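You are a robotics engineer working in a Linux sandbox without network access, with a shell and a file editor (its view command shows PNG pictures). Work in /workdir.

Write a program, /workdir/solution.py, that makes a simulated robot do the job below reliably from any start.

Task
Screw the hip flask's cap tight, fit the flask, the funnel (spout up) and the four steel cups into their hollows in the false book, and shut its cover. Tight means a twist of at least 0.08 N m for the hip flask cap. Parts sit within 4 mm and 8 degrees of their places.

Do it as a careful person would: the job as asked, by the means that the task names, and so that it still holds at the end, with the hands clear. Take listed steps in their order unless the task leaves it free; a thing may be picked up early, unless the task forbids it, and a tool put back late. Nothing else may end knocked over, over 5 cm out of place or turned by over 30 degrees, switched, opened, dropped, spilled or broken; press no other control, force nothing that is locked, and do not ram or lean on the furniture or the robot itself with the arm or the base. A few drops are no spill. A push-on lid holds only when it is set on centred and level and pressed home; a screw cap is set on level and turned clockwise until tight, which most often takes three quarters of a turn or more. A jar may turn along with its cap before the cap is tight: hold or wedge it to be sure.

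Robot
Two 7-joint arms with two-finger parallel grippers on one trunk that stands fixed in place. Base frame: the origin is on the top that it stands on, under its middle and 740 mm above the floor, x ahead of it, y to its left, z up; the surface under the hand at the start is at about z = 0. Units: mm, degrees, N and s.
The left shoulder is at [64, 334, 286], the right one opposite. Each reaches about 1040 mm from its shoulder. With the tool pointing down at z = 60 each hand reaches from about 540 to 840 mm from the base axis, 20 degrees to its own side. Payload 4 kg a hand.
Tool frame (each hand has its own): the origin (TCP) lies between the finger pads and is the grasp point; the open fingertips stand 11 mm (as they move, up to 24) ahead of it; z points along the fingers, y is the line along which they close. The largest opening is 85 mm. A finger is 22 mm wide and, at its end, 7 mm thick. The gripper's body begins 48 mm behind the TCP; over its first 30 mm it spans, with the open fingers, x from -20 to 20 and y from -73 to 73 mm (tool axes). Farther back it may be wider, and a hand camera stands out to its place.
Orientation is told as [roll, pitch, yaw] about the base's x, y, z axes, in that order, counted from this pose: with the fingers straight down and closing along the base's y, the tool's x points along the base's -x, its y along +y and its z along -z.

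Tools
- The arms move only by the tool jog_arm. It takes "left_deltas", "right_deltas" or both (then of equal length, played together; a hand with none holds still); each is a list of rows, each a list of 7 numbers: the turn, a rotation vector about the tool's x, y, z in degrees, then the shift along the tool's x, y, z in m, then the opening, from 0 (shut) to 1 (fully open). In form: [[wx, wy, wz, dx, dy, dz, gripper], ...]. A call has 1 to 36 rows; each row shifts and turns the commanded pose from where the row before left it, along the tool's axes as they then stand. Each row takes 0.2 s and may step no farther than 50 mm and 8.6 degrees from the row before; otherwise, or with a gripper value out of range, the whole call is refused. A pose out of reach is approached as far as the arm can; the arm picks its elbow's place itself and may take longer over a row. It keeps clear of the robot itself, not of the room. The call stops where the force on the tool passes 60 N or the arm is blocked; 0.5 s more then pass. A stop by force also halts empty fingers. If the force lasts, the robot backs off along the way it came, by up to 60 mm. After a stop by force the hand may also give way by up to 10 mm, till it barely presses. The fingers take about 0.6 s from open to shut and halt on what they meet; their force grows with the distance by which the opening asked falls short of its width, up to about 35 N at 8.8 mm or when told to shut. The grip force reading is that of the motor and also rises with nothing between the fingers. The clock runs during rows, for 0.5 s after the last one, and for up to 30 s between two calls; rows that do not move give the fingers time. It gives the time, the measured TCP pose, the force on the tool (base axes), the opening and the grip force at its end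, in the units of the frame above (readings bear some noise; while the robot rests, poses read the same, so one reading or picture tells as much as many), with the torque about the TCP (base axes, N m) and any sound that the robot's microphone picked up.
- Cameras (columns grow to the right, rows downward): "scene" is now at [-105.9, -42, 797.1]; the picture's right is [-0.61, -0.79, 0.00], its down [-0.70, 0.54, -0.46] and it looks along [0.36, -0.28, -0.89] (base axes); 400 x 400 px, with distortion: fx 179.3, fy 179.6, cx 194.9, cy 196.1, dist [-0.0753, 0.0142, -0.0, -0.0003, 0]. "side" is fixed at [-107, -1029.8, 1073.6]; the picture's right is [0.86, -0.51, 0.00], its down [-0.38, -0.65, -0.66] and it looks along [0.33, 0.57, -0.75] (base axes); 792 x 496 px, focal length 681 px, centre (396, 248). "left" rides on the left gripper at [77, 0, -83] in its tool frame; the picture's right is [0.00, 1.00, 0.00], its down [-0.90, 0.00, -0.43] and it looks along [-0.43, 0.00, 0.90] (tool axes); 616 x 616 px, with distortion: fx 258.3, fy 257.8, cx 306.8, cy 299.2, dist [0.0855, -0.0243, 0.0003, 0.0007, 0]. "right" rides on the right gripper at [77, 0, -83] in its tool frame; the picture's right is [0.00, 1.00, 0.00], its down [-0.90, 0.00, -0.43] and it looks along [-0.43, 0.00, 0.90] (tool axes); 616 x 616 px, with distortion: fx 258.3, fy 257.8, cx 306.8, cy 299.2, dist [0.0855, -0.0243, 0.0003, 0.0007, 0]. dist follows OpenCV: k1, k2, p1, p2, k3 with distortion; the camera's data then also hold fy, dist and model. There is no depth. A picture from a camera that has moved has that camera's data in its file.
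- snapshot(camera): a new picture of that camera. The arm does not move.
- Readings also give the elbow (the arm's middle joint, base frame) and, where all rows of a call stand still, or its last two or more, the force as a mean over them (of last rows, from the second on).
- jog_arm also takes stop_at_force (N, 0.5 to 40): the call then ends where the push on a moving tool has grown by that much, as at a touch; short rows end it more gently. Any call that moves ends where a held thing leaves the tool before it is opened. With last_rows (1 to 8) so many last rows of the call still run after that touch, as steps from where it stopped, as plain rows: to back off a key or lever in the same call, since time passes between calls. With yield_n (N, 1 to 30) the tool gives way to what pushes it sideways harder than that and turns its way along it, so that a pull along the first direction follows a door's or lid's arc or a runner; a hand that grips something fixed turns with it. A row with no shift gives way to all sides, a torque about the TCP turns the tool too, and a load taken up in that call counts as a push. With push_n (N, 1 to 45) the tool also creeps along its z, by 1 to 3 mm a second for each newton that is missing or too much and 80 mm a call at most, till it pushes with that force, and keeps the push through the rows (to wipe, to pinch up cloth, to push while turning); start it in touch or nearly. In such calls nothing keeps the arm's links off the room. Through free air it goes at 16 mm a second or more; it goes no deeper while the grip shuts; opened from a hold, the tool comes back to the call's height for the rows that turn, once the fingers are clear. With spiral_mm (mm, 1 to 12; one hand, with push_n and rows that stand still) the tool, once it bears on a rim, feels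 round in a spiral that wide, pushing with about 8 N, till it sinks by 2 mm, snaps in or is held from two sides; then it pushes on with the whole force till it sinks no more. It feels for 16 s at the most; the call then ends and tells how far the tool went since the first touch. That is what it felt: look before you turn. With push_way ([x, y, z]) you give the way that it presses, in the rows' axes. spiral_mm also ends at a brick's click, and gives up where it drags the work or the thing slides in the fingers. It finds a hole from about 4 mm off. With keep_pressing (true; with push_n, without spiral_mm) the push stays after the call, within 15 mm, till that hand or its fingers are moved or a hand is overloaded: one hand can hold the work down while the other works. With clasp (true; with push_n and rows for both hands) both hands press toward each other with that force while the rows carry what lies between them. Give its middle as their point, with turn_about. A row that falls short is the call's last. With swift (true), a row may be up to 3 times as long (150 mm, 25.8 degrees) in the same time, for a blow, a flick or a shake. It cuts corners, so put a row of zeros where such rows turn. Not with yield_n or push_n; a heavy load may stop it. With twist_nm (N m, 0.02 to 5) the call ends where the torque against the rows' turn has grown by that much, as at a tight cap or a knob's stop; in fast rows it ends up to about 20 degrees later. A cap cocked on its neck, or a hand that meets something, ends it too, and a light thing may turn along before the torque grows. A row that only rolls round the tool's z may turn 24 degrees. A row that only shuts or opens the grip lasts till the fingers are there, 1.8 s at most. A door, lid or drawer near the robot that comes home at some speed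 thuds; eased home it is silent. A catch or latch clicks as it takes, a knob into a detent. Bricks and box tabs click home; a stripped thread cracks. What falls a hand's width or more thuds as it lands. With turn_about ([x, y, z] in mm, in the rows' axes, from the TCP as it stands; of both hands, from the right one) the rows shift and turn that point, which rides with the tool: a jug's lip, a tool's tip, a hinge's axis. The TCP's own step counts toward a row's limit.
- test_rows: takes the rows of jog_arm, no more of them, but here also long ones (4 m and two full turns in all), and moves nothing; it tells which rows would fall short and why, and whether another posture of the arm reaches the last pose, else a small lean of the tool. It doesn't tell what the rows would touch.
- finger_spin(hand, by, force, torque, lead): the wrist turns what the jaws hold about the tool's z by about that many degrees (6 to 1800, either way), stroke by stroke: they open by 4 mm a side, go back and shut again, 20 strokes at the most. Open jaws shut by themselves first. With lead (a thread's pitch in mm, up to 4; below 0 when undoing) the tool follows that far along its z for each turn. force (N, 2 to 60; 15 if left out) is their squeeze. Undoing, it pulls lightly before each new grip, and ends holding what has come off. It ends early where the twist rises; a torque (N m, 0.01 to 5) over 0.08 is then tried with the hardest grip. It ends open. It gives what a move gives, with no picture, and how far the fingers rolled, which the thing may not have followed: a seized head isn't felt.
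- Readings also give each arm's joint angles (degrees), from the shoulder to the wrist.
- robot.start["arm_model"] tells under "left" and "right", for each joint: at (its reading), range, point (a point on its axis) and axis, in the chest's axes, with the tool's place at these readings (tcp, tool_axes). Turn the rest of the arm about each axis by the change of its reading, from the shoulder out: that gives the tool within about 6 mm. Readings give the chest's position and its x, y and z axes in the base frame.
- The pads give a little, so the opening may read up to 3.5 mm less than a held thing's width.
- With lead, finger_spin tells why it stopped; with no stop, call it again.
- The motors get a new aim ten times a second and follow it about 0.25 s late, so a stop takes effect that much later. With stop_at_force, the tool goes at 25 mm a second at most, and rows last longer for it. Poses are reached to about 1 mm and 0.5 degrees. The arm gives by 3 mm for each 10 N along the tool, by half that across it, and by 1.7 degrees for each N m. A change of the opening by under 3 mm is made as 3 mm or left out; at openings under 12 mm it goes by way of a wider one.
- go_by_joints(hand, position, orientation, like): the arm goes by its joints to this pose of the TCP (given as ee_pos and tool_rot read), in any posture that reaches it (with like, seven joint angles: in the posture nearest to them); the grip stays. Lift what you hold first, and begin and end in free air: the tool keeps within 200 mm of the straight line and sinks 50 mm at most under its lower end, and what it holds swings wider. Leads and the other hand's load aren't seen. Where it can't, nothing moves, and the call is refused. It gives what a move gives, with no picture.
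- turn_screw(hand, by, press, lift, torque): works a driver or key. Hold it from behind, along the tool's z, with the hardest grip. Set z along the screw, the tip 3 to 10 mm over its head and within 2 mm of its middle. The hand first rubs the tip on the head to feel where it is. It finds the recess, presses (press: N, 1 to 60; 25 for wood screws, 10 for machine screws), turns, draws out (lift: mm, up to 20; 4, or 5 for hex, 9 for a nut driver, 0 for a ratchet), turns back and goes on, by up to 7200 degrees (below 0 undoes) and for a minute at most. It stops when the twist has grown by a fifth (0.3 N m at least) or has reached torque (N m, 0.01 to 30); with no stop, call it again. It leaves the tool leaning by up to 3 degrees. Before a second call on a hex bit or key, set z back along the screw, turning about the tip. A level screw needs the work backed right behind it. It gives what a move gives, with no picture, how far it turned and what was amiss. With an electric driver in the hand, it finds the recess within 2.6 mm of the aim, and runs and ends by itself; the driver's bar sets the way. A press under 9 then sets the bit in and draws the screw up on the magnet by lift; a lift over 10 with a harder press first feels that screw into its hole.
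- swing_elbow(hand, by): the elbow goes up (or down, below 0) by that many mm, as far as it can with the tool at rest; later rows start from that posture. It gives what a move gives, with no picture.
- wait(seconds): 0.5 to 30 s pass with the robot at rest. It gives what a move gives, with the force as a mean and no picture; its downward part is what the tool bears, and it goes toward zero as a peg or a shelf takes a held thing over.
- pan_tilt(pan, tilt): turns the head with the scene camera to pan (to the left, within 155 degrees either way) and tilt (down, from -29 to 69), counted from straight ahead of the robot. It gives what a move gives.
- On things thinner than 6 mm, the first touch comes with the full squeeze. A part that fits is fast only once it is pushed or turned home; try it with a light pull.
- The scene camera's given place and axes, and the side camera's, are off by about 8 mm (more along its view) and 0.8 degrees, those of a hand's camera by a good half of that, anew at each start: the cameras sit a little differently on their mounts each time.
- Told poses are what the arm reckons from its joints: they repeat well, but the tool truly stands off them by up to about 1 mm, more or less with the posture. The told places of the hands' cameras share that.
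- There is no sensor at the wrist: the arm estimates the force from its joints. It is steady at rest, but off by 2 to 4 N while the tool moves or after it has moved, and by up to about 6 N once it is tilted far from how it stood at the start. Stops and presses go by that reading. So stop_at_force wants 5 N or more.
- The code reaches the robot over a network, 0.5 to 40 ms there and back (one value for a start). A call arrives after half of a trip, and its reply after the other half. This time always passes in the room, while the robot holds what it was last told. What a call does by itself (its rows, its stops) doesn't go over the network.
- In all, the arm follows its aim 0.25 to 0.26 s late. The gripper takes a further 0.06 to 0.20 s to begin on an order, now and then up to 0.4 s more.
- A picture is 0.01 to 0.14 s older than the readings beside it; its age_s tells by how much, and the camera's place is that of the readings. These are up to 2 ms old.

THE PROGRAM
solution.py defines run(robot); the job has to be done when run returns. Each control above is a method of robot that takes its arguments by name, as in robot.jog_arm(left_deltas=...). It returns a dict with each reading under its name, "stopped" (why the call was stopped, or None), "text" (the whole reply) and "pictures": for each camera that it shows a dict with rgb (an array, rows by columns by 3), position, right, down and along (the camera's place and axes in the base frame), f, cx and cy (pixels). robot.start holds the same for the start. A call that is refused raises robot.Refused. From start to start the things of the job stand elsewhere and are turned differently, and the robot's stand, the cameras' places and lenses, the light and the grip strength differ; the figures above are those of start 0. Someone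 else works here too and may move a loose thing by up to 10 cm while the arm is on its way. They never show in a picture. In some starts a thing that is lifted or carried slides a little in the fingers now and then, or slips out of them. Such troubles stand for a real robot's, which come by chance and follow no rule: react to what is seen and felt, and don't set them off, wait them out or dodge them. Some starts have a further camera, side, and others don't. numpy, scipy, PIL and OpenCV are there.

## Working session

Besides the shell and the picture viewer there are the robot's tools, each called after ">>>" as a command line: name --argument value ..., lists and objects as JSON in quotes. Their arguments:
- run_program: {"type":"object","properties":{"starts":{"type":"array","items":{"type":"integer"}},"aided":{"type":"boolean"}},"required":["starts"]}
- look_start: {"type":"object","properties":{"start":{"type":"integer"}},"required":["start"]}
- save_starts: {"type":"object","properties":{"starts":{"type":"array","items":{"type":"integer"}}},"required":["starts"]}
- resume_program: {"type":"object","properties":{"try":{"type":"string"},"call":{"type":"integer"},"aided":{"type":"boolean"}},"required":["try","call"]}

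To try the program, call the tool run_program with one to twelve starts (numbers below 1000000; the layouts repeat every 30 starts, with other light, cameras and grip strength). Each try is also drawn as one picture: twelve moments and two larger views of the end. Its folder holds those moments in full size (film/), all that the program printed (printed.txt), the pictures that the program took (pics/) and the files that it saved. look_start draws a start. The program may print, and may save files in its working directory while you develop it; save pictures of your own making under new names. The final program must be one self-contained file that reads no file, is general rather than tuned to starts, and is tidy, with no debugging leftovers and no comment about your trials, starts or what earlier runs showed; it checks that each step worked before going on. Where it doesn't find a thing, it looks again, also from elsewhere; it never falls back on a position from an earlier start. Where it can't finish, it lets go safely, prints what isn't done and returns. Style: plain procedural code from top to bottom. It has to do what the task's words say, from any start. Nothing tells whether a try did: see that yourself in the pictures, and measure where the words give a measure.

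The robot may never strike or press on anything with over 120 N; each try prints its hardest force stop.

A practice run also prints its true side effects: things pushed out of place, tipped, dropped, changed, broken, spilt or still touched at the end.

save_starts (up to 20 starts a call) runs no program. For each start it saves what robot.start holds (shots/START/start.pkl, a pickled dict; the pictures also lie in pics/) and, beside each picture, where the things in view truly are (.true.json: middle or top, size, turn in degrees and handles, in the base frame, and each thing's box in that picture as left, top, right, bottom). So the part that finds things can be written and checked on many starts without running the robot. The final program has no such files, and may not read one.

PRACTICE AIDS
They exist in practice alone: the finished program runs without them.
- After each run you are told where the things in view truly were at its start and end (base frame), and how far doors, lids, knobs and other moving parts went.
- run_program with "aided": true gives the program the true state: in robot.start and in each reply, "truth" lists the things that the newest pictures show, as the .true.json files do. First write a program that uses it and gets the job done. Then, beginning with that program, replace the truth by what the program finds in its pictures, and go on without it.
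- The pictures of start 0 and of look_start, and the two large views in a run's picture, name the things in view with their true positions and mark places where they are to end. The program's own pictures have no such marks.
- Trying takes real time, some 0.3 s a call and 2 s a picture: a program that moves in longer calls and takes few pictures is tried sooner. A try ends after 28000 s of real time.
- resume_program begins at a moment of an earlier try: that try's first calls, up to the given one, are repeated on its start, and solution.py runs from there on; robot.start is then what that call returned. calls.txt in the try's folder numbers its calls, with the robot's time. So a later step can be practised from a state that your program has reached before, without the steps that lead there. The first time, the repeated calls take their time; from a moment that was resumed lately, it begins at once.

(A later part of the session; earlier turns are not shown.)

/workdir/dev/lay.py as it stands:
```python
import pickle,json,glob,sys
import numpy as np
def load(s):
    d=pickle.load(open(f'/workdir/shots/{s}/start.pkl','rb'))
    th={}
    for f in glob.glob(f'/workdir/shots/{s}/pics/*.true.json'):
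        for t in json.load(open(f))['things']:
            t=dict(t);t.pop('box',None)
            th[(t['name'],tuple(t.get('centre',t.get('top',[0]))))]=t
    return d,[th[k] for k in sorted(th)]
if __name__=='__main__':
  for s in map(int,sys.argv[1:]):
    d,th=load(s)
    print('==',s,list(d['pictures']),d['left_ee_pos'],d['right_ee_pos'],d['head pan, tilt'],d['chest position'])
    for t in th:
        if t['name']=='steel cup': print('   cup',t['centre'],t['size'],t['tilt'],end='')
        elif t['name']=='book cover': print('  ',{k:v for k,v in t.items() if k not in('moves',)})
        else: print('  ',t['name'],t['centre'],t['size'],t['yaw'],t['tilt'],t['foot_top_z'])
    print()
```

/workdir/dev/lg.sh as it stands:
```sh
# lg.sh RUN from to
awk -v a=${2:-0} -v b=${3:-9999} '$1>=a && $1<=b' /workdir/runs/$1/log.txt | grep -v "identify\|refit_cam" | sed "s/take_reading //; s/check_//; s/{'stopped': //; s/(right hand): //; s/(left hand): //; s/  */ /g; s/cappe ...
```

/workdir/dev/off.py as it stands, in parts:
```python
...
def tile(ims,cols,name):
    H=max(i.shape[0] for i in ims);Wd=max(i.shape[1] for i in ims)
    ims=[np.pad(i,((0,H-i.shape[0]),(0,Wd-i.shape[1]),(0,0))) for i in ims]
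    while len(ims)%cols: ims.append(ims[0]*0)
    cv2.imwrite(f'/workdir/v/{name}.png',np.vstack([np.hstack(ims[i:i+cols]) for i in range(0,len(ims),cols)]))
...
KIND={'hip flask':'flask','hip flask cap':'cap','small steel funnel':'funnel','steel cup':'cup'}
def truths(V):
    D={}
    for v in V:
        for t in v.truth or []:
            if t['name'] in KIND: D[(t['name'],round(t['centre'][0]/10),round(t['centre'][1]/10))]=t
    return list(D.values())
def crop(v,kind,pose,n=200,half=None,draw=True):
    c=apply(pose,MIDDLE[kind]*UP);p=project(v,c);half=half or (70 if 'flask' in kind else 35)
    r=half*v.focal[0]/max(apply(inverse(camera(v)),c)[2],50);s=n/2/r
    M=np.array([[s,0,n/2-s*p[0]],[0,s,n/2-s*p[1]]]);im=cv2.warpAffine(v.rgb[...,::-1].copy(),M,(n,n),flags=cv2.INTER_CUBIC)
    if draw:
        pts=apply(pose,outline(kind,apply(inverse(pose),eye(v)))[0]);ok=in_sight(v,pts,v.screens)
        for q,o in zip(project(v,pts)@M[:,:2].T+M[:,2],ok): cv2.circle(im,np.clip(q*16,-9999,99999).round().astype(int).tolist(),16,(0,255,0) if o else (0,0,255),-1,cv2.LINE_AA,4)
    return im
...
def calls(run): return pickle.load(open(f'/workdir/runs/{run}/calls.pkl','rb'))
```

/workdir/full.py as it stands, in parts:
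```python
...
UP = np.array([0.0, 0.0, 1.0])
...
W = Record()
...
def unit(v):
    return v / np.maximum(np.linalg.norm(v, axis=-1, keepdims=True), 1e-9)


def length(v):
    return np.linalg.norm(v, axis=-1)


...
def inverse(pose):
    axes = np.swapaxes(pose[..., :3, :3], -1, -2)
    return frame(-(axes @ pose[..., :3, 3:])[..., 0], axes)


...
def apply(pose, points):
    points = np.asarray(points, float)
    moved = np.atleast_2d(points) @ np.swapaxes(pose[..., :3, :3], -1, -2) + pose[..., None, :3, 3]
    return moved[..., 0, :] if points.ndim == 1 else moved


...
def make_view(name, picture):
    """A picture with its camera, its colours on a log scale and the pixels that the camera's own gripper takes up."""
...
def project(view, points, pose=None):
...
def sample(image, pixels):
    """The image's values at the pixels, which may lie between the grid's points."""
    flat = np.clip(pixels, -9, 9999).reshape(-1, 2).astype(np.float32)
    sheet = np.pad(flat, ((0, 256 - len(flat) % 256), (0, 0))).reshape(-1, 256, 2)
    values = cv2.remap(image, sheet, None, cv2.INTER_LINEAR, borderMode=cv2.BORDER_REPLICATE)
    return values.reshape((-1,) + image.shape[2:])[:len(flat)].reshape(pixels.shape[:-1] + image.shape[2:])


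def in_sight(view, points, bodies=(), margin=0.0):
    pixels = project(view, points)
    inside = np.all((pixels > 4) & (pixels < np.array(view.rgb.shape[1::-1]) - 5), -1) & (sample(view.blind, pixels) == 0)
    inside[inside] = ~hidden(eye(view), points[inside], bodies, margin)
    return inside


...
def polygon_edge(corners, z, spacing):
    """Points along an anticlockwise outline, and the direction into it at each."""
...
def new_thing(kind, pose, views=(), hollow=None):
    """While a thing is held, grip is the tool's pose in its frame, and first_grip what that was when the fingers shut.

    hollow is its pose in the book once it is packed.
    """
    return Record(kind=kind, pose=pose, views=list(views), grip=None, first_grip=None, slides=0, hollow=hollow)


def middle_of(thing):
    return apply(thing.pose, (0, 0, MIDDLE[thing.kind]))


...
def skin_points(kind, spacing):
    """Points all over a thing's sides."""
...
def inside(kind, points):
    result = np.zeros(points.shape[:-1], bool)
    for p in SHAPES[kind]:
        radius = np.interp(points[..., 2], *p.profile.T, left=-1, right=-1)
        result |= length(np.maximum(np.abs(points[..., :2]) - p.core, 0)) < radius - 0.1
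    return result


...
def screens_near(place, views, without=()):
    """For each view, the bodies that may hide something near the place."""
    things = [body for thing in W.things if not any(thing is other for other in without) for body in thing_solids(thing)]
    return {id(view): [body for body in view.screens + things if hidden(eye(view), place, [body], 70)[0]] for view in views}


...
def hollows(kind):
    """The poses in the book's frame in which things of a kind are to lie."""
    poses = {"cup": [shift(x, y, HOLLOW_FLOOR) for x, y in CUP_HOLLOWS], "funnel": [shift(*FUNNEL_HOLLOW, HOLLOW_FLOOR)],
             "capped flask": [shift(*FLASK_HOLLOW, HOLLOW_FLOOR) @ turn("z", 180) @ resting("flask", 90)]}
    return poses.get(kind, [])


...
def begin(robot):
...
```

```bash
cd /workdir && cat src/30_cam.py; sed -n 1,60p src/40_book.py
```

```text
# ---------------------------------------------------------------- pictures

def make_view(name, picture):
    """A picture with its camera, its colours on a log scale and the pixels that the camera's own gripper takes up."""
    rgb = np.asarray(picture["rgb"])
    axes = np.array([picture["right"], picture["down"], picture["along"]]).T
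    view = Record(name=name, rgb=rgb, told=frame(picture["position"], Rotation.from_matrix(axes).as_matrix()),
                  focal=np.array([picture["f"], picture.get("fy", picture["f"])]),
                  centre=np.array([picture["cx"], picture["cy"]]), dist=picture.get("dist", np.zeros(5)),
                  blind=np.zeros(rgb.shape[:2], np.uint8), cover=W.cover, fields={})
    view.colour = np.log(rgb.astype(np.float32) + 16) @ np.float32([[1 / 3, 1, 1], [1 / 3, 0, -1], [1 / 3, -1, 0]])
    view.screens = [body for hand in OTHER for body in arm_solids(hand)[:3 if hand == name else None]]
    view.screens += [body for body in stand_solids() if body.name != "head"] + book_solids()
    view.things = [body for thing in W.things for body in thing_solids(thing)]
    if name in OTHER:
        view.tool = tool_pose(name)
        spheres = hand_spheres(W.reading[name + "_width"])
        spheres = spheres[(spheres[:, 2] > -100) & (spheres[:, 0] < 30)]
        centres = apply(view.tool, spheres[:, :3])
        sizes = (spheres[:, 3] + 3) * view.focal[0] / np.maximum(apply(inverse(camera(view)), centres)[:, 2], 30)
        for pixel, size in zip(project(view, centres), sizes):
            cv2.circle(view.blind, pixel.round().astype(int).tolist(), int(size), 1, -1)
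        view.blind[int(project(view, apply(view.tool, (20, 0, -51)))[1]):] = 1
    return view


def snapshot(name):
    return make_view(name, W.robot.snapshot(camera=name)["pictures"][name])


def camera(view):
    return view.told @ W.mount[view.name] if view.name in W.mount else view.told


def eye(view):
    return camera(view)[:3, 3]


def project(view, points, pose=None):
    pose = camera(view) if pose is None else pose
    local = (points - pose[:3, 3]) @ pose[:3, :3]
    depth = np.maximum(local[..., 2], 1.0)
    x, y = local[..., 0] / depth, local[..., 1] / depth
    k1, k2, p1, p2, k3 = view.dist
    r = np.minimum(x * x + y * y, 3.0)
    scale = 1 + r * (k1 + r * (k2 + r * k3)) + np.clip(2 * p1 * y + 2 * p2 * x, -0.1, 0.1)
    return np.stack([x * scale + p2 * r, y * scale + p1 * r], -1) * view.focal + view.centre


def sample(image, pixels):
    """The image's values at the pixels, which may lie between the grid's points."""
    flat = np.clip(pixels, -9, 9999).reshape(-1, 2).astype(np.float32)
    sheet = np.pad(flat, ((0, 256 - len(flat) % 256), (0, 0))).reshape(-1, 256, 2)
    values = cv2.remap(image, sheet, None, cv2.INTER_LINEAR, borderMode=cv2.BORDER_REPLICATE)
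    return values.reshape((-1,) + image.shape[2:])[:len(flat)].reshape(pixels.shape[:-1] + image.shape[2:])


def in_sight(view, points, bodies=(), margin=0.0):
    pixels = project(view, points)
    inside = np.all((pixels > 4) & (pixels < np.array(view.rgb.shape[1::-1]) - 5), -1) & (sample(view.blind, pixels) == 0)
    inside[inside] = ~hidden(eye(view), points[inside], bodies, margin)
    return inside


def grid_points(pose, x, y, pitch, z=0.0):
    """Points of a level plane in the pose's frame, indexed by x and then y."""
    across = np.meshgrid(np.arange(*x, pitch), np.arange(*y, pitch), [float(z)], indexing="ij")
    return apply(pose, np.stack(across, -1)[:, :, 0])


# ---------------------------------------------------------------- the table

def grain_heading(views):
    """The heading of the wood's grain under the cameras. It runs roughly along the table."""
    votes = np.zeros(360)
    for view in views:
        points = grid_points(shift(*eye(view)[:2]), (-350, 350), (-350, 350), 2)
        shade = sample(view.colour, project(view, points))[..., 0]
        slope = ndimage.gaussian_filter(shade, 1, order=(1, 0)) + 1j * ndimage.gaussian_filter(shade, 1, order=(0, 1))
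        streak = ndimage.gaussian_filter(-slope ** 2 / (np.abs(slope) ** 2 + 1e-6), 8)[in_sight(view, points)]
        votes += np.histogram(np.angle(streak, deg=True), 360, (-180, 180), weights=np.abs(streak) ** 2)[0]
    return (np.argmax(ndimage.gaussian_filter1d(votes, 4, mode="wrap")) - 179.5) / 2


def table_edge(views, heading, known, breadth):
    """How clearly, and how far out along a heading, the wood's warm colour ends beyond the places known to be on it."""
    pitch, start = 6, apply(turn("z", -heading), known)[:, 0].max() + 10
    points = grid_points(turn("z", heading), (start, start + 1100), breadth, pitch)
    scores = []
    for view in views:
        visible = in_sight(view, points, view.screens + book_solids())
        warmth = sample(view.colour, project(view, points))[..., 1]
        drop = np.ma.array(warmth[:-3] - warmth[3:], mask=~(visible[:-3] & visible[3:]))
        scores.append(np.ma.median(drop, 1).filled(0) * np.minimum(drop.count(1) * pitch / 400, 1))
    score = np.max(scores, 0)
    first = np.argmax((score > 0.6 * score.max()) & (score == ndimage.maximum_filter1d(score, 7)))
    return score[first], start + (first + 1.5) * pitch if score.max() > 0.1 else start + 300


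def find_table(views):
    """Find the end of the table on which the book lies, and fence off the wall and the table's other end.

    The table's frame has x along its length and y toward the far side, where the wall is.
    """
    feet = np.array(list(W.shoulder.values()))
    W.grain = grain_heading([view for view in views if view.name in OTHER])
    views = [view for view in views if view.name == "scene"]
    sides = {heading: [table_edge(views, heading + side, feet, (-800, 800)) for side in (-90, 90)]
             for heading in W.grain + np.arange(-8, 9)}
    heading = max(sides, key=lambda key: sides[key][0][0] + sides[key][1][0])
    (_, near), (_, far) = sides[heading]
    if near > far:
        heading, near, far = heading + 180, far, near
    corners = apply(W.book, [(x, y, 0) for x in (-90, 90) for y in (-122, 122)])
    W.table, W.table_y = turn("z", heading), (-near, far)
    way = np.sign(apply(inverse(W.table), W.book[:3, 3])[0])
    end = table_edge(views, heading + 90 - 90 * way, corners, np.sort(way * np.array(W.table_y)))[1]
    start = min(end - WORK_LENGTH, -110)
    W.table_x, unseen = np.sort([way * start, way * end]), np.sort([way * (start - 110), way * -2000])
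    W.walls = [block(W.table, (-3000, 3000), (far + 10, far + 900), (-700, 2000), name="wall"),
               block(W.table, unseen, (-near, far), (0, 290), name="unseen")]


def inland(points):
    """How far the points lie inside the edges of the table."""
    x, y = np.moveaxis(apply(inverse(W.table), points)[..., :2], -1, 0)
    return np.min([x - W.table_x[0], W.table_x[1] - x, y - W.table_y[0], W.table_y[1] - y], 0)


# ---------------------------------------------------------------- finding the book

def polygon_edge(corners, z, spacing):
    """Points along an anticlockwise outline, and the direction into it at each."""
    points, inward = [], []
    corners = np.c_[corners, np.full(len(corners), z)]
    for a, b in zip(corners, np.roll(corners, -1, 0)):
        side = np.linspace(a + 4 * unit(b - a), b - 4 * unit(b - a), int(length(b - a) / spacing) + 1)
        points += list(side)
        inward += [np.cross(UP, unit(b - a))] * len(side)
    return np.array(points), np.array(inward)


def circle_edge(x, y, radius, z):
    inward = turn("z", np.arange(0, 360, 20))[:, :3, 0]
    return (x, y, z) - radius * inward, inward


def book_edges(viewer):
    """The book's clear edges as seen from a place in its frame: points, and the direction to their brighter side."""
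    flask = np.array([(-30, -90.6), (30, -90.6), (30, 6.1), (12, 6.1), (12, 28.9), (-12, 28.9), (-12, 6.1), (-30, 6.1)]) - (29, 0)
    inner = [(-76.8, -109.8), (76.8, -109.8), (76.8, 109.8), (-76.8, 109.8)]
    edges = [(*polygon_edge([(-85, -119), (87, -119), (87, 119), (-85, 119)], WALL_TOP, 9), 1, 0),
             (*polygon_edge(inner, WALL_TOP, 9), -1, 0), (*polygon_edge(inner, INSERT_TOP, 9), -1, 1)]
    for z, radius, facing in ((INSERT_TOP, 16.2, -1), (LINING_TOP, 15.9, 1)):
        edges += [(*circle_edge(x, y, radius, z), 1, facing) for x, y in CUP_HOLLOWS]
        edges.append((*polygon_edge(flask, z, 6), 1, facing))
    found = []
    for points, inward, brighter, facing in edges:
        sight = unit(viewer - points)
        at_top = points + sight * (WALL_TOP - points[:, 2:]) / sight[:, 2:]
        notch = (points[:, 0] < 20) & (np.abs(points[:, 1] + 42) < 23)
        keep = (facing * np.sum(sight * inward, 1) > 0.12) & np.all(np.abs(at_top[:, :2]) < (73, 106), 1) & ~notch
        found.append(np.c_[points, brighter * inward][keep | (facing == 0)])
    return np.hsplit(np.vstack(found), 2)


def spot_book(view):
    """The book's rough pose, from its pattern of dark insert and yellow hollows, and how well that matches."""
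    pitch, span = 5, (-1000, 1001)
    points = grid_points(np.eye(4), (-300, 1001), span, pitch, INSERT_TOP)
    colour = sample(view.colour, project(view, points))
    warmth = np.where(in_sight(view, points), colour[..., 1], np.median(view.colour[..., 1])).astype(np.float32)
    best = -1.0, None
    for yaw in range(0, 360, 6):
        x, y = np.moveaxis(grid_points(turn("z", -yaw), (-150, 151), (-150, 151), pitch)[..., :2], -1, 0)
        yellow = (np.abs(x + 29) < np.where(y < 6, 30, 12)) & (np.abs(y + 31) < 60)
        for hollow in CUP_HOLLOWS + [FUNNEL_HOLLOW]:
            yellow |= np.hypot(x - hollow[0], y - hollow[1]) < 16
        pattern = np.where(yellow, 1.5, np.where((np.abs(x) < 74) & (np.abs(y) < 107), -1.0, 0.0)).astype(np.float32)
        match = cv2.matchTemplate(warmth, cv2.GaussianBlur(pattern, (0, 0), 0.8), cv2.TM_CCOEFF_NORMED)
        i, j = np.unravel_index(np.argmax(match), match.shape)
        if match[i, j] > best[0]:
            best = match[i, j], shift(*points[i + 30, j + 30, :2]) @ turn("z", yaw)
    return best


def edge_normals(view, points, along, toward):
    """Where points of an edge lie in the picture, and the direction across it there, to the side that toward names."""
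    pixels = project(view, points)
```

```bash
cd /workdir && cat > dev/h1.py <<'E'
from off import *
# collect the triples of views of the book (inspect/search) with the truth for the hollows
out=[]
for run in sorted(glob.glob('/workdir/runs/03[012]_*')):
    P,S=pickle.load(open(run+'/pics.pkl','rb'))
    idx=[i for i,d in enumerate(P) if 'close_views' in d['tag'] and ('inspect_book' in d['tag'] or 'search_book' in d['tag'])]
    print(run[-12:],len(P),idx)
    for j in range(0,len(idx)-2,3):
        out.append((run.split('/')[-1],idx[j],[P[i] for i in idx[j:j+3]]))
    out.append((run.split('/')[-1],0,P[:3]))
pickle.dump(out,open('/workdir/dev/triples.pkl','wb'))
E
cd dev && time python h1.py
```

```text
Traceback (most recent call last):
  File "/workdir/dev/h1.py", line 5, in <module>
    P,S=pickle.load(open(run+'/pics.pkl','rb'))
                    ~~~~^^^^^^^^^^^^^^^^^^^^^^
FileNotFoundError: [Errno 2] No such file or directory: '/workdir/runs/030_start13/pics.pkl'

real	0m0.484s
user	0m0.518s
sys	0m0.069s
```

```bash
cd /workdir/dev && sed -i 's/03\[012\]_/03[12]_/' h1.py && time python h1.py
```

```text
s/031_start0 34 []
s/031_start1 85 [81, 82, 83]
/031_start15 64 [58, 59, 60]
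/031_start28 65 [61, 62, 63]
/031_start29 65 [61, 62, 63]
s/031_start4 14 []
s/031_start7 79 [75, 76, 77]
s/031_start8 73 [69, 70, 71]
/032_start17 97 [35, 36, 37, 49, 50, 51, 58, 59, 60, 73, 74, 75, 90, 91, 92]
/032_start20 259 [36, 37, 38, 39, 40, 41, 65, 66, 67, 88, 89, 90, 111, 112, 113, 136, 137, 138, 159, 160, 161, 169, 170, 171, 172, 173, 174, 180, 181, 182, 183, 184, 185, 191, 192, 193, 194, 195, 196, 202, 203, 204, 205, 206, 207, 233, 234, 235, 256, 257, 258]
/032_start22 186 [42, 43, 44, 62, 63, 64, 72, 73, 74, 96, 97, 98, 127, 128, 129, 130, 131, 132, 140, 141, 142, 147, 148, 149, 155, 156, 157, 165, 166, 167, 175, 176, 177, 183, 184, 185]
/032_start25 198 [34, 35, 36, 52, 53, 54, 61, 62, 63, 76, 77, 78, 94, 95, 96, 111, 112, 113, 134, 135, 136, 137, 138, 139, 164, 165, 166, 171, 172, 173]
real	0m1.940s
user	0m1.125s
sys	0m0.725s
```

```bash
cd /workdir/dev && cat > h2.py <<'E'
from off import *
def triples():
    for run,i,ds in pickle.load(open('/workdir/dev/triples.pkl','rb')):
        d=ds[-1];full.begin(Record(start=d['reading']));vars(W).update(d['state']);W.things=d['things']
        if i==0:
            P=pickle.load(open(f'/workdir/runs/{run}/pics.pkl','rb'))[0];vars(W).update(P[3]['state'])
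        V=[]
        for d in ds:
            d=dict(d);d['rgb']=cv2.imdecode(d['rgb'],1);W.reading=d['reading'];v=make_view(d['cam'],d);v.truth=d['truth'];V.append(v)
        yield run,i,V
def true_seat(kind,hollow,V):
    c=apply(W.book@hollow,UP*{'capped flask':53,'funnel':19,'cup':18.5}[kind])
    T=[t for t in truths(V) if KIND[t['name']]==kind.split()[-1]]
    return min([length(c-t['centre']) for t in T]+[999])
if __name__=='__main__':
    ims=[]
    for run,i,V in triples():
        h=hollows('funnel')[0]
        if (run,i) in [('031_start1',81),('031_start1',0),('031_start7',75),('031_start8',69),('032_start25',52),('032_start25',61),('032_start22',62),('031_start29',61)]:
            print(run,i,true_seat('funnel',h,V))
            ims+=[crop(v,'funnel',W.book@h,170,draw=False) for v in V]
    tile(ims,6,'a')
E
python h2.py
```

```text
031_start1 81 0.7183769258230623
031_start1 0 441.3074253155773
031_start29 61 0.2982505794141646
031_start7 75 1.4303163853010377
031_start8 69 1.4955874346062703
032_start22 62 91.54579296821132
032_start25 52 170.6856936694253
032_start25 61 170.77184849148247
```

View /workdir/v/a.png

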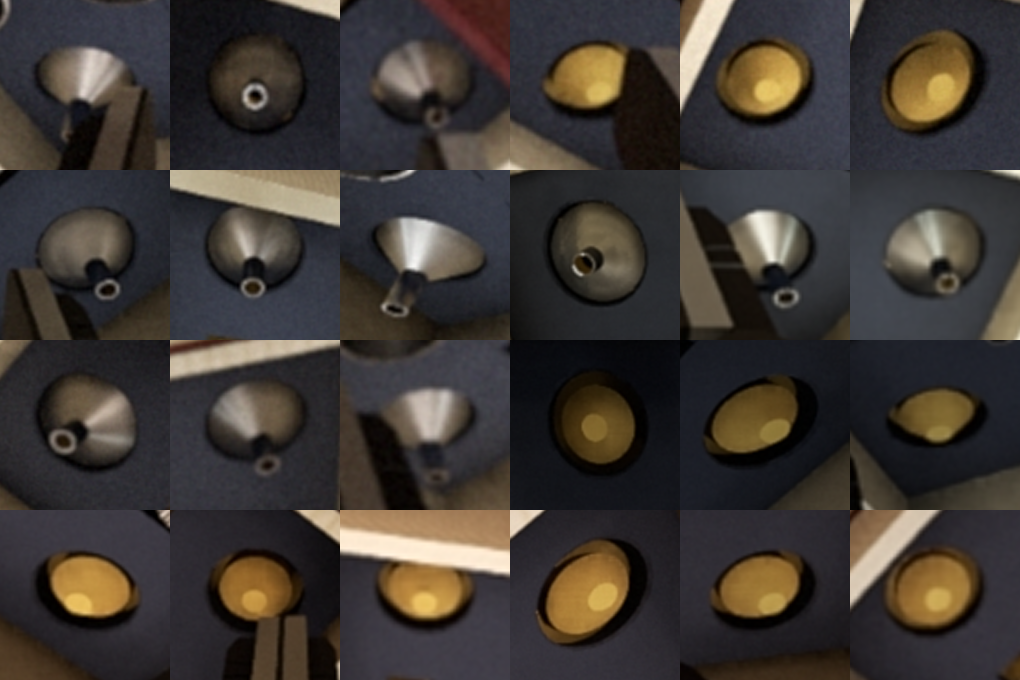

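```bash
cd /workdir/dev && cat > h3.py <<'E'
from h2 import *
def tint(thing,V):
    out=[]
    bodies=screens_near(middle_of(thing),V,[t for t in W.things if length(middle_of(t)-middle_of(thing))<8])
    for v in V:
        p=skin_points(thing.kind,4);viewer=apply(inverse(thing.pose),eye(v))
        ok=~inside(thing.kind,p+unit(viewer-p)*2)&inside(thing.kind,p-unit(viewer-p)*5)
        p=apply(thing.pose,p[ok]);p=p[p[:,2]>INSERT_TOP];p=p[in_sight(v,p,bodies[id(v)])]
        ref=apply(W.book,polygon_edge([(-81,-114),(82,-114),(82,114),(-81,114)],WALL_TOP,9)[0]);ref=ref[in_sight(v,ref)]
        if len(p)>5 and len(ref): out.append(sample(v.colour,project(v,p))-np.median(sample(v.colour,project(v,ref)),0))
    return np.vstack(out) if out else np.zeros((1,3))
if __name__=='__main__':
  R={}
  for run,i,V in triples():
    if W.cover<80: continue
    for kind in('capped flask','funnel','cup'):
        for h in hollows(kind):
            e=true_seat(kind,h,V);t=new_thing(kind,W.book@h,hollow=h)
            near=min([length(middle_of(t)-x['centre']) for x in truths(V)]+[999])
            c=tint(t,V)
            if len(c)>20 and (e<2.5 or near>(70 if 'fl' in kind else 40)): R.setdefault((kind,e<2.5),[]).append([*np.median(c,0),np.percentile(c[:,1],75)])
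  np.set_printoptions(precision=2)
  for k in sorted(R): print(k,len(R[k]),'\n',np.percentile(R[k],[0,10,50,90,100],axis=0).T)
E
time python h3.py; cd ..; grep -h "slipped out" runs/03[01]*/printed.txt runs/02[789]*/printed.txt | head -20
```

```text
('capped flask', np.False_) 29 
 [[-0.56 -0.51 -0.41 -0.32 -0.31]
 [ 0.53  0.55  0.6   0.66  0.71]
 [ 0.09  0.09  0.11  0.15  0.17]
 [ 0.6   0.62  0.67  0.74  0.75]]
('capped flask', np.True_) 30 
 [[-0.96 -0.94 -0.88 -0.77 -0.66]
 [ 0.27  0.56  0.62  0.67  0.69]
 [ 0.18  0.39  0.41  0.45  0.45]
 [ 0.63  0.66  0.71  0.77  0.79]]
('cup', np.False_) 175 
 [[-1.56 -1.15 -0.87 -0.6  -0.44]
 [-0.12  0.54  0.63  0.68  0.72]
 [-0.01  0.14  0.16  0.2   0.22]
 [ 0.44  0.65  0.68  0.72  0.77]]
('cup', np.True_) 52 
 [[-2.19 -2.08 -1.96 -1.79 -1.37]
 [-0.27 -0.25 -0.13 -0.05  0.1 ]
 [-0.05 -0.05 -0.02  0.02  0.09]
 [-0.15 -0.11 -0.05  0.14  0.31]]
('funnel', np.False_) 52 
 [[-1.39 -0.96 -0.7  -0.56 -0.47]
 [ 0.45  0.59  0.64  0.69  0.74]
 [ 0.11  0.12  0.15  0.19  0.22]
 [ 0.65  0.68  0.73  0.75  0.77]]
('funnel', np.True_) 6 
 [[-1.15 -1.15 -1.06 -0.98 -0.98]
 [-0.02 -0.01  0.02  0.06  0.06]
 [ 0.02  0.02  0.03  0.04  0.05]
 [ 0.07  0.08  0.12  0.14  0.14]]
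At 377 s: the cup has slipped out of the fingers.
At 345 s: the capped flask has slipped out of the fingers.
At 299 s: the funnel has slipped out of the fingers.
At 170 s: the flask has slipped out of the fingers.
At 338 s: the capped flask has slipped out of the fingers.
At 636 s: the capped flask has slipped out of the fingers.
At 334 s: the capped flask has slipped out of the fingers.
At 389 s: the funnel has slipped out of the fingers.
real	0m11.823s
user	0m11.179s
sys	0m0.363s
```

```bash
cd /workdir && sh dev/lg.sh 032_start22 480 1100 175 | grep -v "sits_in\|go_by_j\|swing_el" | head -90; cat runs/032_start22/printed.txt | head -30
```

```text
484.6 right [435.1, -331.0, 37.7] 'row 5 FORCE'} 
486.3 SLIDE G [ 0.4 0.5 -0.5 -6.7] down [-0.2 0. 1. ] w 58.1
492.0 set_down right [ 408 -288 16] (99s)
492.0 PLAN funnel [ 468 -685 0] right tilt 0 w8.6 cost 2 cover 150 final True to [ 491 -431 6] 
496.3 resting funnel [0.72, 0.66] err[-1.2 -0.5 0. ] tilt 0/0 
500.8 take right funnel tilt 0 w 8.8
502.5 held 0.69 w8.8 [ 0.1 -0.1 -0.4 -0.2] err[-0.8 -0.1 -0.6] tilt 1/0 pic54 
505.3 DROP funnel
509.0 TROUBLE the funnel has slipped out of the fingers [0.54, 0.69]
509.0 set_down TROUBLE the funnel has slipped out of the fingers [0.54, 0.69]
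509.0 back_off 
535.0 find_things missing ['funnel'] pics 62 (21s)
552.1 PLAN cup [ 313 -582 0] right tilt 0 w37 cost 2 cover 150 final True to [ 402 -427 6] 
557.5 resting cup [0.7, 0.74] err[-1.1 -0.4 0.5] tilt 0/0 
564.9 take right cup tilt 0 w 36.8
566.6 held 0.66 w36.8 [ 0.3 -0.2 0.6 -0.3] err[-0.6 0.3 -0.4] tilt 1/1 pic66 
569.0 DROP cup
572.4 TROUBLE the cup has slipped out of the fingers [0.48, 0.66]
572.4 set_down TROUBLE the cup has slipped out of the fingers [0.48, 0.66]
572.4 back_off 
585.5 find_things missing ['cup'] pics 72 (6s)
601.9 fit_fallen cup 0.64 [-4 36 34] err[-0.4 -0.9 0.3] tilt 81/82 pics 75 (13s)
601.9 PLAN cup [ 547 -565 0] right tilt 0 w37 cost 3 cover 150 final True to [ 401 -427 6] 
620.1 resting cup [0.68, 0.67] err[-0.6 -0.6 0.5] tilt 0/0 
627.5 take right cup tilt 0 w 36.8
629.2 held 0.62 w36.8 [-0.4 0.3 0.4 -0.6] err[-1.1 -0.3 -0.3] tilt 0/0 pic76 
631.8 held 0.58 w36.8 [-0.3 0.4 0.3 -0.1] err[-0.5 0.5 -0.1] tilt 1/0 pic77 
633.3 right [402.0, -427.6, 103.6] 'row 4 FORCE'} 
633.3 held 0.56 w36.8 [-0.7 -0.5 -0.7 1.4] err[-1.1 -0. -0.2] tilt 4/3 pic78 
633.3 SLIDE cup [ 1.9 -1.1 -29.8 10.5] down [0. 0.1 1. ] w 36.4
637.3 SLIDE cup [ 0.5 0.5 -4.6 8. ] down [0. 0.1 1. ] w 34.6
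638.6 right [402.1, -427.3, 63.7] 'row 4 FORCE'} 
643.4 right [399.7, -428.5, 64.9] 'row 4 FORCE'} 
646.4 right [402.1, -425.6, 62.8] 'row 4 FORCE'} 
647.2 held 0.22 w34.6 [-0.7 -0.5 -0.7 1.4] err[ 1.1 0.7 -36.9] tilt 0/30 pic79 
647.2 set_down TROUBLE the cup has slid in the fingers [0.28, 0.22]
648.7 back_off (2s)
648.7 PLAN cup [ 401 -425 63] right tilt 0 w37 cost 27 cover 150 final False to [ 433 -608 0] 
652.4 held 0.28 w34.6 [-0.7 -0.5 -0.7 1.4] err[ 1.8 0.3 -37.6] tilt 0/30 pic80 
654.9 held 0.29 w34.6 [-0.7 -0.5 -0.7 1.4] err[ 1.9 0.6 -37.1] tilt 0/30 pic81 
660.8 resting TROUBLE the cup is not where it was [0.29, 0.03]
660.8 set_down TROUBLE the cup is not where it was [0.29, 0.03]
660.8 back_off 
664.3 find_things missing [] pics 85 
664.3 PLAN cup [ 404 -639 0] right tilt 0 w37 cost 3 cover 150 final True to [ 374 -380 6] 
669.0 resting cup [0.71, 0.77] err[-0.3 -0.5 0.5] tilt 0/0 
674.2 take right cup tilt 0 w 36.4
675.9 held 0.67 w36.4 [ 0.1 -0.2 0.5 -0.3] err[ 0. -0.3 0.4] tilt 0/0 pic86 
678.7 held 0.61 w36.4 [ 0.2 -0.3 0.5 -0.2] err[-0.6 -0.6 -0.2] tilt 0/0 pic87 
681.2 held 0.62 w36.4 [ 0.1 -0.5 0.8 -0.3] err[-0.8 0.2 -0.1] tilt 0/0 pic88 
685.4 right [374.5, -380.2, 54.5] 'row 6 FORCE'} 
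688.9 set_down right [ 374 -380 6] (17s)
688.9 PLAN cup [ -25 -157 0] right tilt -15 w37 cost 9 cover 150 final True to [ 401 -427 6] 
702.3 resting cup [0.65, 0.64] err[ 0.9 -0.1 0.5] tilt 0/0 
706.9 take right cup tilt -15 w 36.4
708.6 held 0.74 w36.4 [ 0.1 0.2 0.5 -0.4] err[ 0.9 0.1 -0.1] tilt 1/0 pic90 
717.5 DROP cup
721.3 TROUBLE the cup has slipped out of the fingers [0.73, 0.74]
721.3 set_down TROUBLE the cup has slipped out of the fingers [0.73, 0.74]
721.3 back_off 
735.3 find_things missing ['cup'] pics 96 (6s)
756.7 fit_fallen cup 0.63 [-58 -63 43] err[ 0.4 0.4 -0. ] tilt 19/20 pics 99 (12s)
756.7 PLAN cup [ 442 -299 26] right tilt 0 w37 cost 5 cover 150 final True to [ 401 -427 6] 
775.0 resting cup [0.57, 0.62] err[ 0.5 0.4 -0. ] tilt 19/20 
781.9 take right cup tilt 0 w 36.4
783.6 held 0.70 w36.4 [ 0.1 0.1 0.4 -0.6] err[ 0. -0.7 0. ] tilt 20/20 pic100 
786.0 held 0.58 w36.4 [ 0.2 -0.3 0.3 -0.7] err[-0.4 0.8 -0.6] tilt 0/0 pic101 
787.6 right [403.6, -427.7, 103.7] 'row 4 FORCE'} 
787.6 held 0.54 w36.4 [ 0.6 -0.4 -0.6 -3.2] err[-0.1 -0.2 -0.2] tilt 3/4 pic102 
787.6 SLIDE cup [ 2.6 -0.7 -25.3 11.3] down [-0.1 0. 1. ] w 38.1
789.8 SLIDE cup [ 5.4 0.2 -11.8 6.6] down [-0.1 0. 1. ] w 34.6
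792.9 right [399.6, -427.1, 63.0] 'row 3 FORCE'} 
797.1 right [403.3, -428.4, 61.0] 'row 5 FORCE'} 
800.1 right [400.0, -427.9, 62.3] 'row 5 FORCE'} 
800.9 held 0.41 w34.6 [-0.5 0. -3.9 10.4] err[ -0.9 0.6 -33.3] tilt 14/26 pic103 
800.9 set_down TROUBLE the cup has slid in the fingers [0.37, 0.41]
802.5 back_off (3s)
802.5 PLAN cup [ 409 -427 67] right tilt 0 w37 cost 27 cover 150 final False to [ 397 -643 0] 
806.3 TROUBLE the cup has slipped out of the fingers [0.37, 0.41]
806.3 set_down TROUBLE the cup has slipped out of the fingers [0.37, 0.41]
806.3 back_off 
825.5 find_things missing [] pics 110 (14s)
825.5 PLAN cup [ 157 -341 0] right tilt -30 w37 cost 10 cover 150 final True to [ 401 -427 6] 
835.2 resting cup [0.73, 0.7] err[-0.4 0. 0.5] tilt 0/0 
839.5 take right cup tilt -30 w 36.8
841.2 held 0.57 w36.8 [-0.6 0.1 1. 0.1] err[-1. -0.9 -0.7] tilt 0/0 pic111 
844.1 held 0.59 w36.4 [-0.5 -0.2 0.2 0.1] err[-0.9 -0. -0.8] tilt 2/3 pic112 
844.1 SLIDE cup [-2.8 0.4 -1.1 6.8] down [0.5 0. 0.9] w 36.0
845.9 right [410.5, -428.0, 100.8] 'row 4 FORCE'} 
845.9 held 0.62 w36.0 [ 0.3 -1.5 -1.7 -7.7] err[-1.1 -0.6 -0.5] tilt 10/10 pic113 
At 122 s: the cap has slipped out of the fingers.
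At 152 s: the cap did not come to lie between the fingers.
At 354 s: the capped flask has slipped out of the fingers.
At 509 s: the funnel has slipped out of the fingers.
At 572 s: the cup has slipped out of the fingers.
At 647 s: the cup has slid in the fingers.
At 661 s: the cup is not where it was.
At 721 s: the cup has slipped out of the fingers.
At 801 s: the cup has slid in the fingers.
At 806 s: the cup has slipped out of the fingers.
At 846 s: the cup has slid in the fingers.
At 879 s: the cup has slid in the fingers.
At 884 s: the cup has slipped out of the fingers.
At 969 s: the cup has slipped out of the fingers.
At 1032 s: the cup is not where it was.
At 1077 s: the cup is not where it was.
At 1136 s: the cup has slipped out of the fingers.
At 1184 s: the cup is not where it was.
At 1252 s: the cup is not where it was.
At 1286 s: there is no way to move the cup.
At 1286 s: there is no way to move the cup.
At 1286 s: there is no way to move the cup.
At 1286 s: there is no way to move the cup.
Not done: a cup is not in its hollow; a cup is not in its hollow; a cup is not in its hollow; the cover is not shut.
real 1756 sim 1310.4
```

```bash
cd /workdir/dev && python - <<'E'
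from off import *
C=calls('032_start22')
last=None
for n,name,o,h in C:
    if 500<o['time']<1290:
        f=[(np.round(t['centre']).tolist(),t['tilt']) for t in o.get('truth') or [] if 'funnel' in t['name']]
        if f and (last is None or length(np.array(f[0][0])-last)>6): print(o['time'],f);last=np.array(f[0][0])
E
cd .. && sh dev/lg.sh 032_start22 880 1300 150 | grep -v "sits_in\|go_by_j\|swing_el\|back_off\|set_down TROUBLE" | head -60
```

```text
500.8 [([469.0, -685.0, 19.0], 0)]
502.5 [([470.0, -685.0, 75.0], 0)]
505.3 [([492.0, -430.0, 80.0], 1)]
507.7 [([402.0, -433.0, 37.0], 0)]
636.4 [([399.0, -439.0, 37.0], 0)]
790.9 [([392.0, -433.0, 37.0], 0)]
884.0 TROUBLE the cup has slipped out of the fingers [0.63, 0.63]
886.2 right [388.4, -519.8, 230.1] {'heard': 'thud, thud, thud'} 
892.0 find_things missing ['cup'] pics 127 (5s)
910.4 fit_fallen cup 0.36 [ 56 -78 41] err[-34.5 39.3 17.5] tilt 160/0 pics 130 (11s)
931.9 fit_fallen cup 0.47 [-215 103 145] err[215. 47.2 112. ] tilt 154/82 pics 133 (11s)
931.9 PLAN cup [ 554 -599 13] right tilt -45 w37 cost 16 cover 150 final True to [ 401 -427 6] 
952.2 resting cup [0.65, 0.58] err[-0.2 0.2 -0. ] tilt 82/82 
957.0 take right cup tilt -45 w 36.4
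958.7 held 0.62 w36.4 [ 1. 0. 0.7 -1.1] err[-0.7 0.3 -1.2] tilt 82/82 pic134 
958.7 SLIDE cup [-1.5 -2.1 -0.3 2.3] down [ 0.7 -0. 0.7] w 36.0
964.3 held 0.58 w36.0 [ 0.4 0.9 0.2 -0.6] err[-0.6 0.9 -0.1] tilt 2/3 pic135 
965.9 right [396.4, -433.5, 99.7] 'row 4 FORCE'} 
965.9 held 0.50 w36.0 [-0.8 0.4 -1.3 0.8] err[-1. 0.5 0. ] tilt 2/3 pic136 
965.9 SLIDE cup [-24.9 -0.3 -16.1 27.4] down [ 0.7 -0. 0.7] w 30.4
968.7 TROUBLE the cup has slipped out of the fingers [0.54, 0.5]
982.0 find_things missing ['cup'] pics 140 (5s)
997.2 fit_fallen cup 0.56 [-55 39 33] err[-0.2 -0.5 -0.6] tilt 81/82 pics 143 (10s)
997.2 PLAN cup [ 659 -364 162] right tilt 180 w33 cost 112 cover 150 final False to [ 539 -574 37] (33s)
1032.0 resting TROUBLE the cup is not where it was [0.19, 0.25]
1040.3 find_things missing ['cup'] pics 147 (4s)
1059.3 fit_fallen cup 0.45 [-37 72 44] err[ 2.6 -38. 10.3] tilt 153/82 pics 150 (13s)
1059.3 PLAN cup [ 446 -392 31] right tilt 90 w37 cost 73 cover 150 final False to [ 619 -559 13] (2s)
1077.2 resting TROUBLE the cup is not where it was [0.21, 0.15]
1086.0 find_things missing ['cup'] pics 155 (3s)
1099.4 fit_fallen cup 0.57 [20 6 33] err[-0.2 -0. -0.4] tilt 81/82 pics 158 (11s)
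1099.4 PLAN cup [ 400 -409 30] right tilt -45 w37 cost 22 cover 150 final True to [ 400 -427 6] 
1117.5 resting cup [0.7, 0.63] err[-0.1 -0.4 -0.4] tilt 81/82 
1122.5 take right cup tilt -45 w 36.4
1124.2 held 0.59 w36.4 [0. 1.1 0.6 0.2] err[-0.4 0.2 -0. ] tilt 82/82 pic159 
1131.5 held 0.56 w36.4 [ 0.1 0.7 0.5 -0.6] err[ 1.1 -0.6 -0.4] tilt 1/1 pic160 
1131.5 SLIDE cup [-0.9 -0.2 -0.3 4.1] down [ 0.7 -0. 0.7] w 36.0
1133.0 right [404.3, -419.3, 100.1] 'row 4 FORCE'} 
1133.0 held 0.58 w36.0 [-0.5 1.6 -0.2 -2.1] err[-0.1 -0.4 0.1] tilt 5/5 pic161 
1133.0 SLIDE cup [-28.9 1.2 -21.4 -7.9] down [ 0.7 -0.1 0.7] w 29.0
1135.7 TROUBLE the cup has slipped out of the fingers [0.43, 0.58]
1148.1 find_things missing ['cup'] pics 165 (3s)
1162.8 fit_fallen cup 0.68 [50 73 30] err[-0.4 -0.5 -1.1] tilt 102/104 pics 168 (11s)
1162.8 PLAN cup [ 498 -415 60] right tilt 120 w33 cost 45 cover 150 final False to [ 549 -558 13] (4s)
1184.3 resting TROUBLE the cup is not where it was [0.23, 0.19]
1208.7 find_things missing ['cup'] pics 175 (14s)
1226.8 fit_fallen cup 0.43 [-25 75 43] err[ -7.2 -47.3 9.9] tilt 168/82 pics 178 (13s)
1226.8 PLAN cup [ 487 -437 61] right tilt 135 w33 cost 48 cover 150 final False to [ 477 -628 13] (4s)
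1251.7 resting TROUBLE the cup is not where it was [0.16, 0.08]
1265.1 find_things missing ['cup'] pics 183 (4s)
1285.8 fit_fallen cup 0.41 [-49 74 46] err[ 13.3 -34.2 13. ] tilt 152/82 pics 186 (11s)
1285.8 PLAN NONE 
1285.8 PLAN NONE 
1285.8 PLAN NONE 
1285.8 PLAN NONE 
```

```bash
cd /workdir/dev && sed -e 's/-np.median(sample(v.colour,project(v,ref)),0))/)/' -e 's/\[\*np.median(c,0),np.percentile(c\[:,1\],75)\]/[np.median(c[:,1]-c[:,2]),np.median(c[:,1]),np.median(c[:,2])]/' h3.py > h4.py && python h4.py
```

```text
('capped flask', np.False_) 29 
 [[0.54 0.54 0.59 0.63 0.68]
 [0.65 0.65 0.72 0.83 0.91]
 [0.1  0.11 0.13 0.2  0.25]]
('capped flask', np.True_) 30 
 [[0.19 0.27 0.31 0.35 0.36]
 [0.46 0.71 0.77 0.87 0.89]
 [0.27 0.42 0.45 0.53 0.54]]
('cup', np.False_) 175 
 [[0.03 0.45 0.55 0.6  0.64]
 [0.06 0.67 0.75 0.86 0.92]
 [0.03 0.16 0.19 0.27 0.3 ]]
('cup', np.True_) 52 
 [[-0.15 -0.11  0.    0.06  0.15]
 [-0.17 -0.12  0.03  0.11  0.26]
 [-0.03 -0.    0.04  0.08  0.17]]
('funnel', np.False_) 52 
 [[0.41 0.53 0.6  0.63 0.65]
 [0.6  0.7  0.78 0.87 0.93]
 [0.13 0.15 0.2  0.27 0.3 ]]
('funnel', np.True_) 6 
 [[0.02 0.05 0.09 0.14 0.15]
 [0.07 0.1  0.19 0.23 0.24]
 [0.04 0.05 0.08 0.1  0.1 ]]
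```

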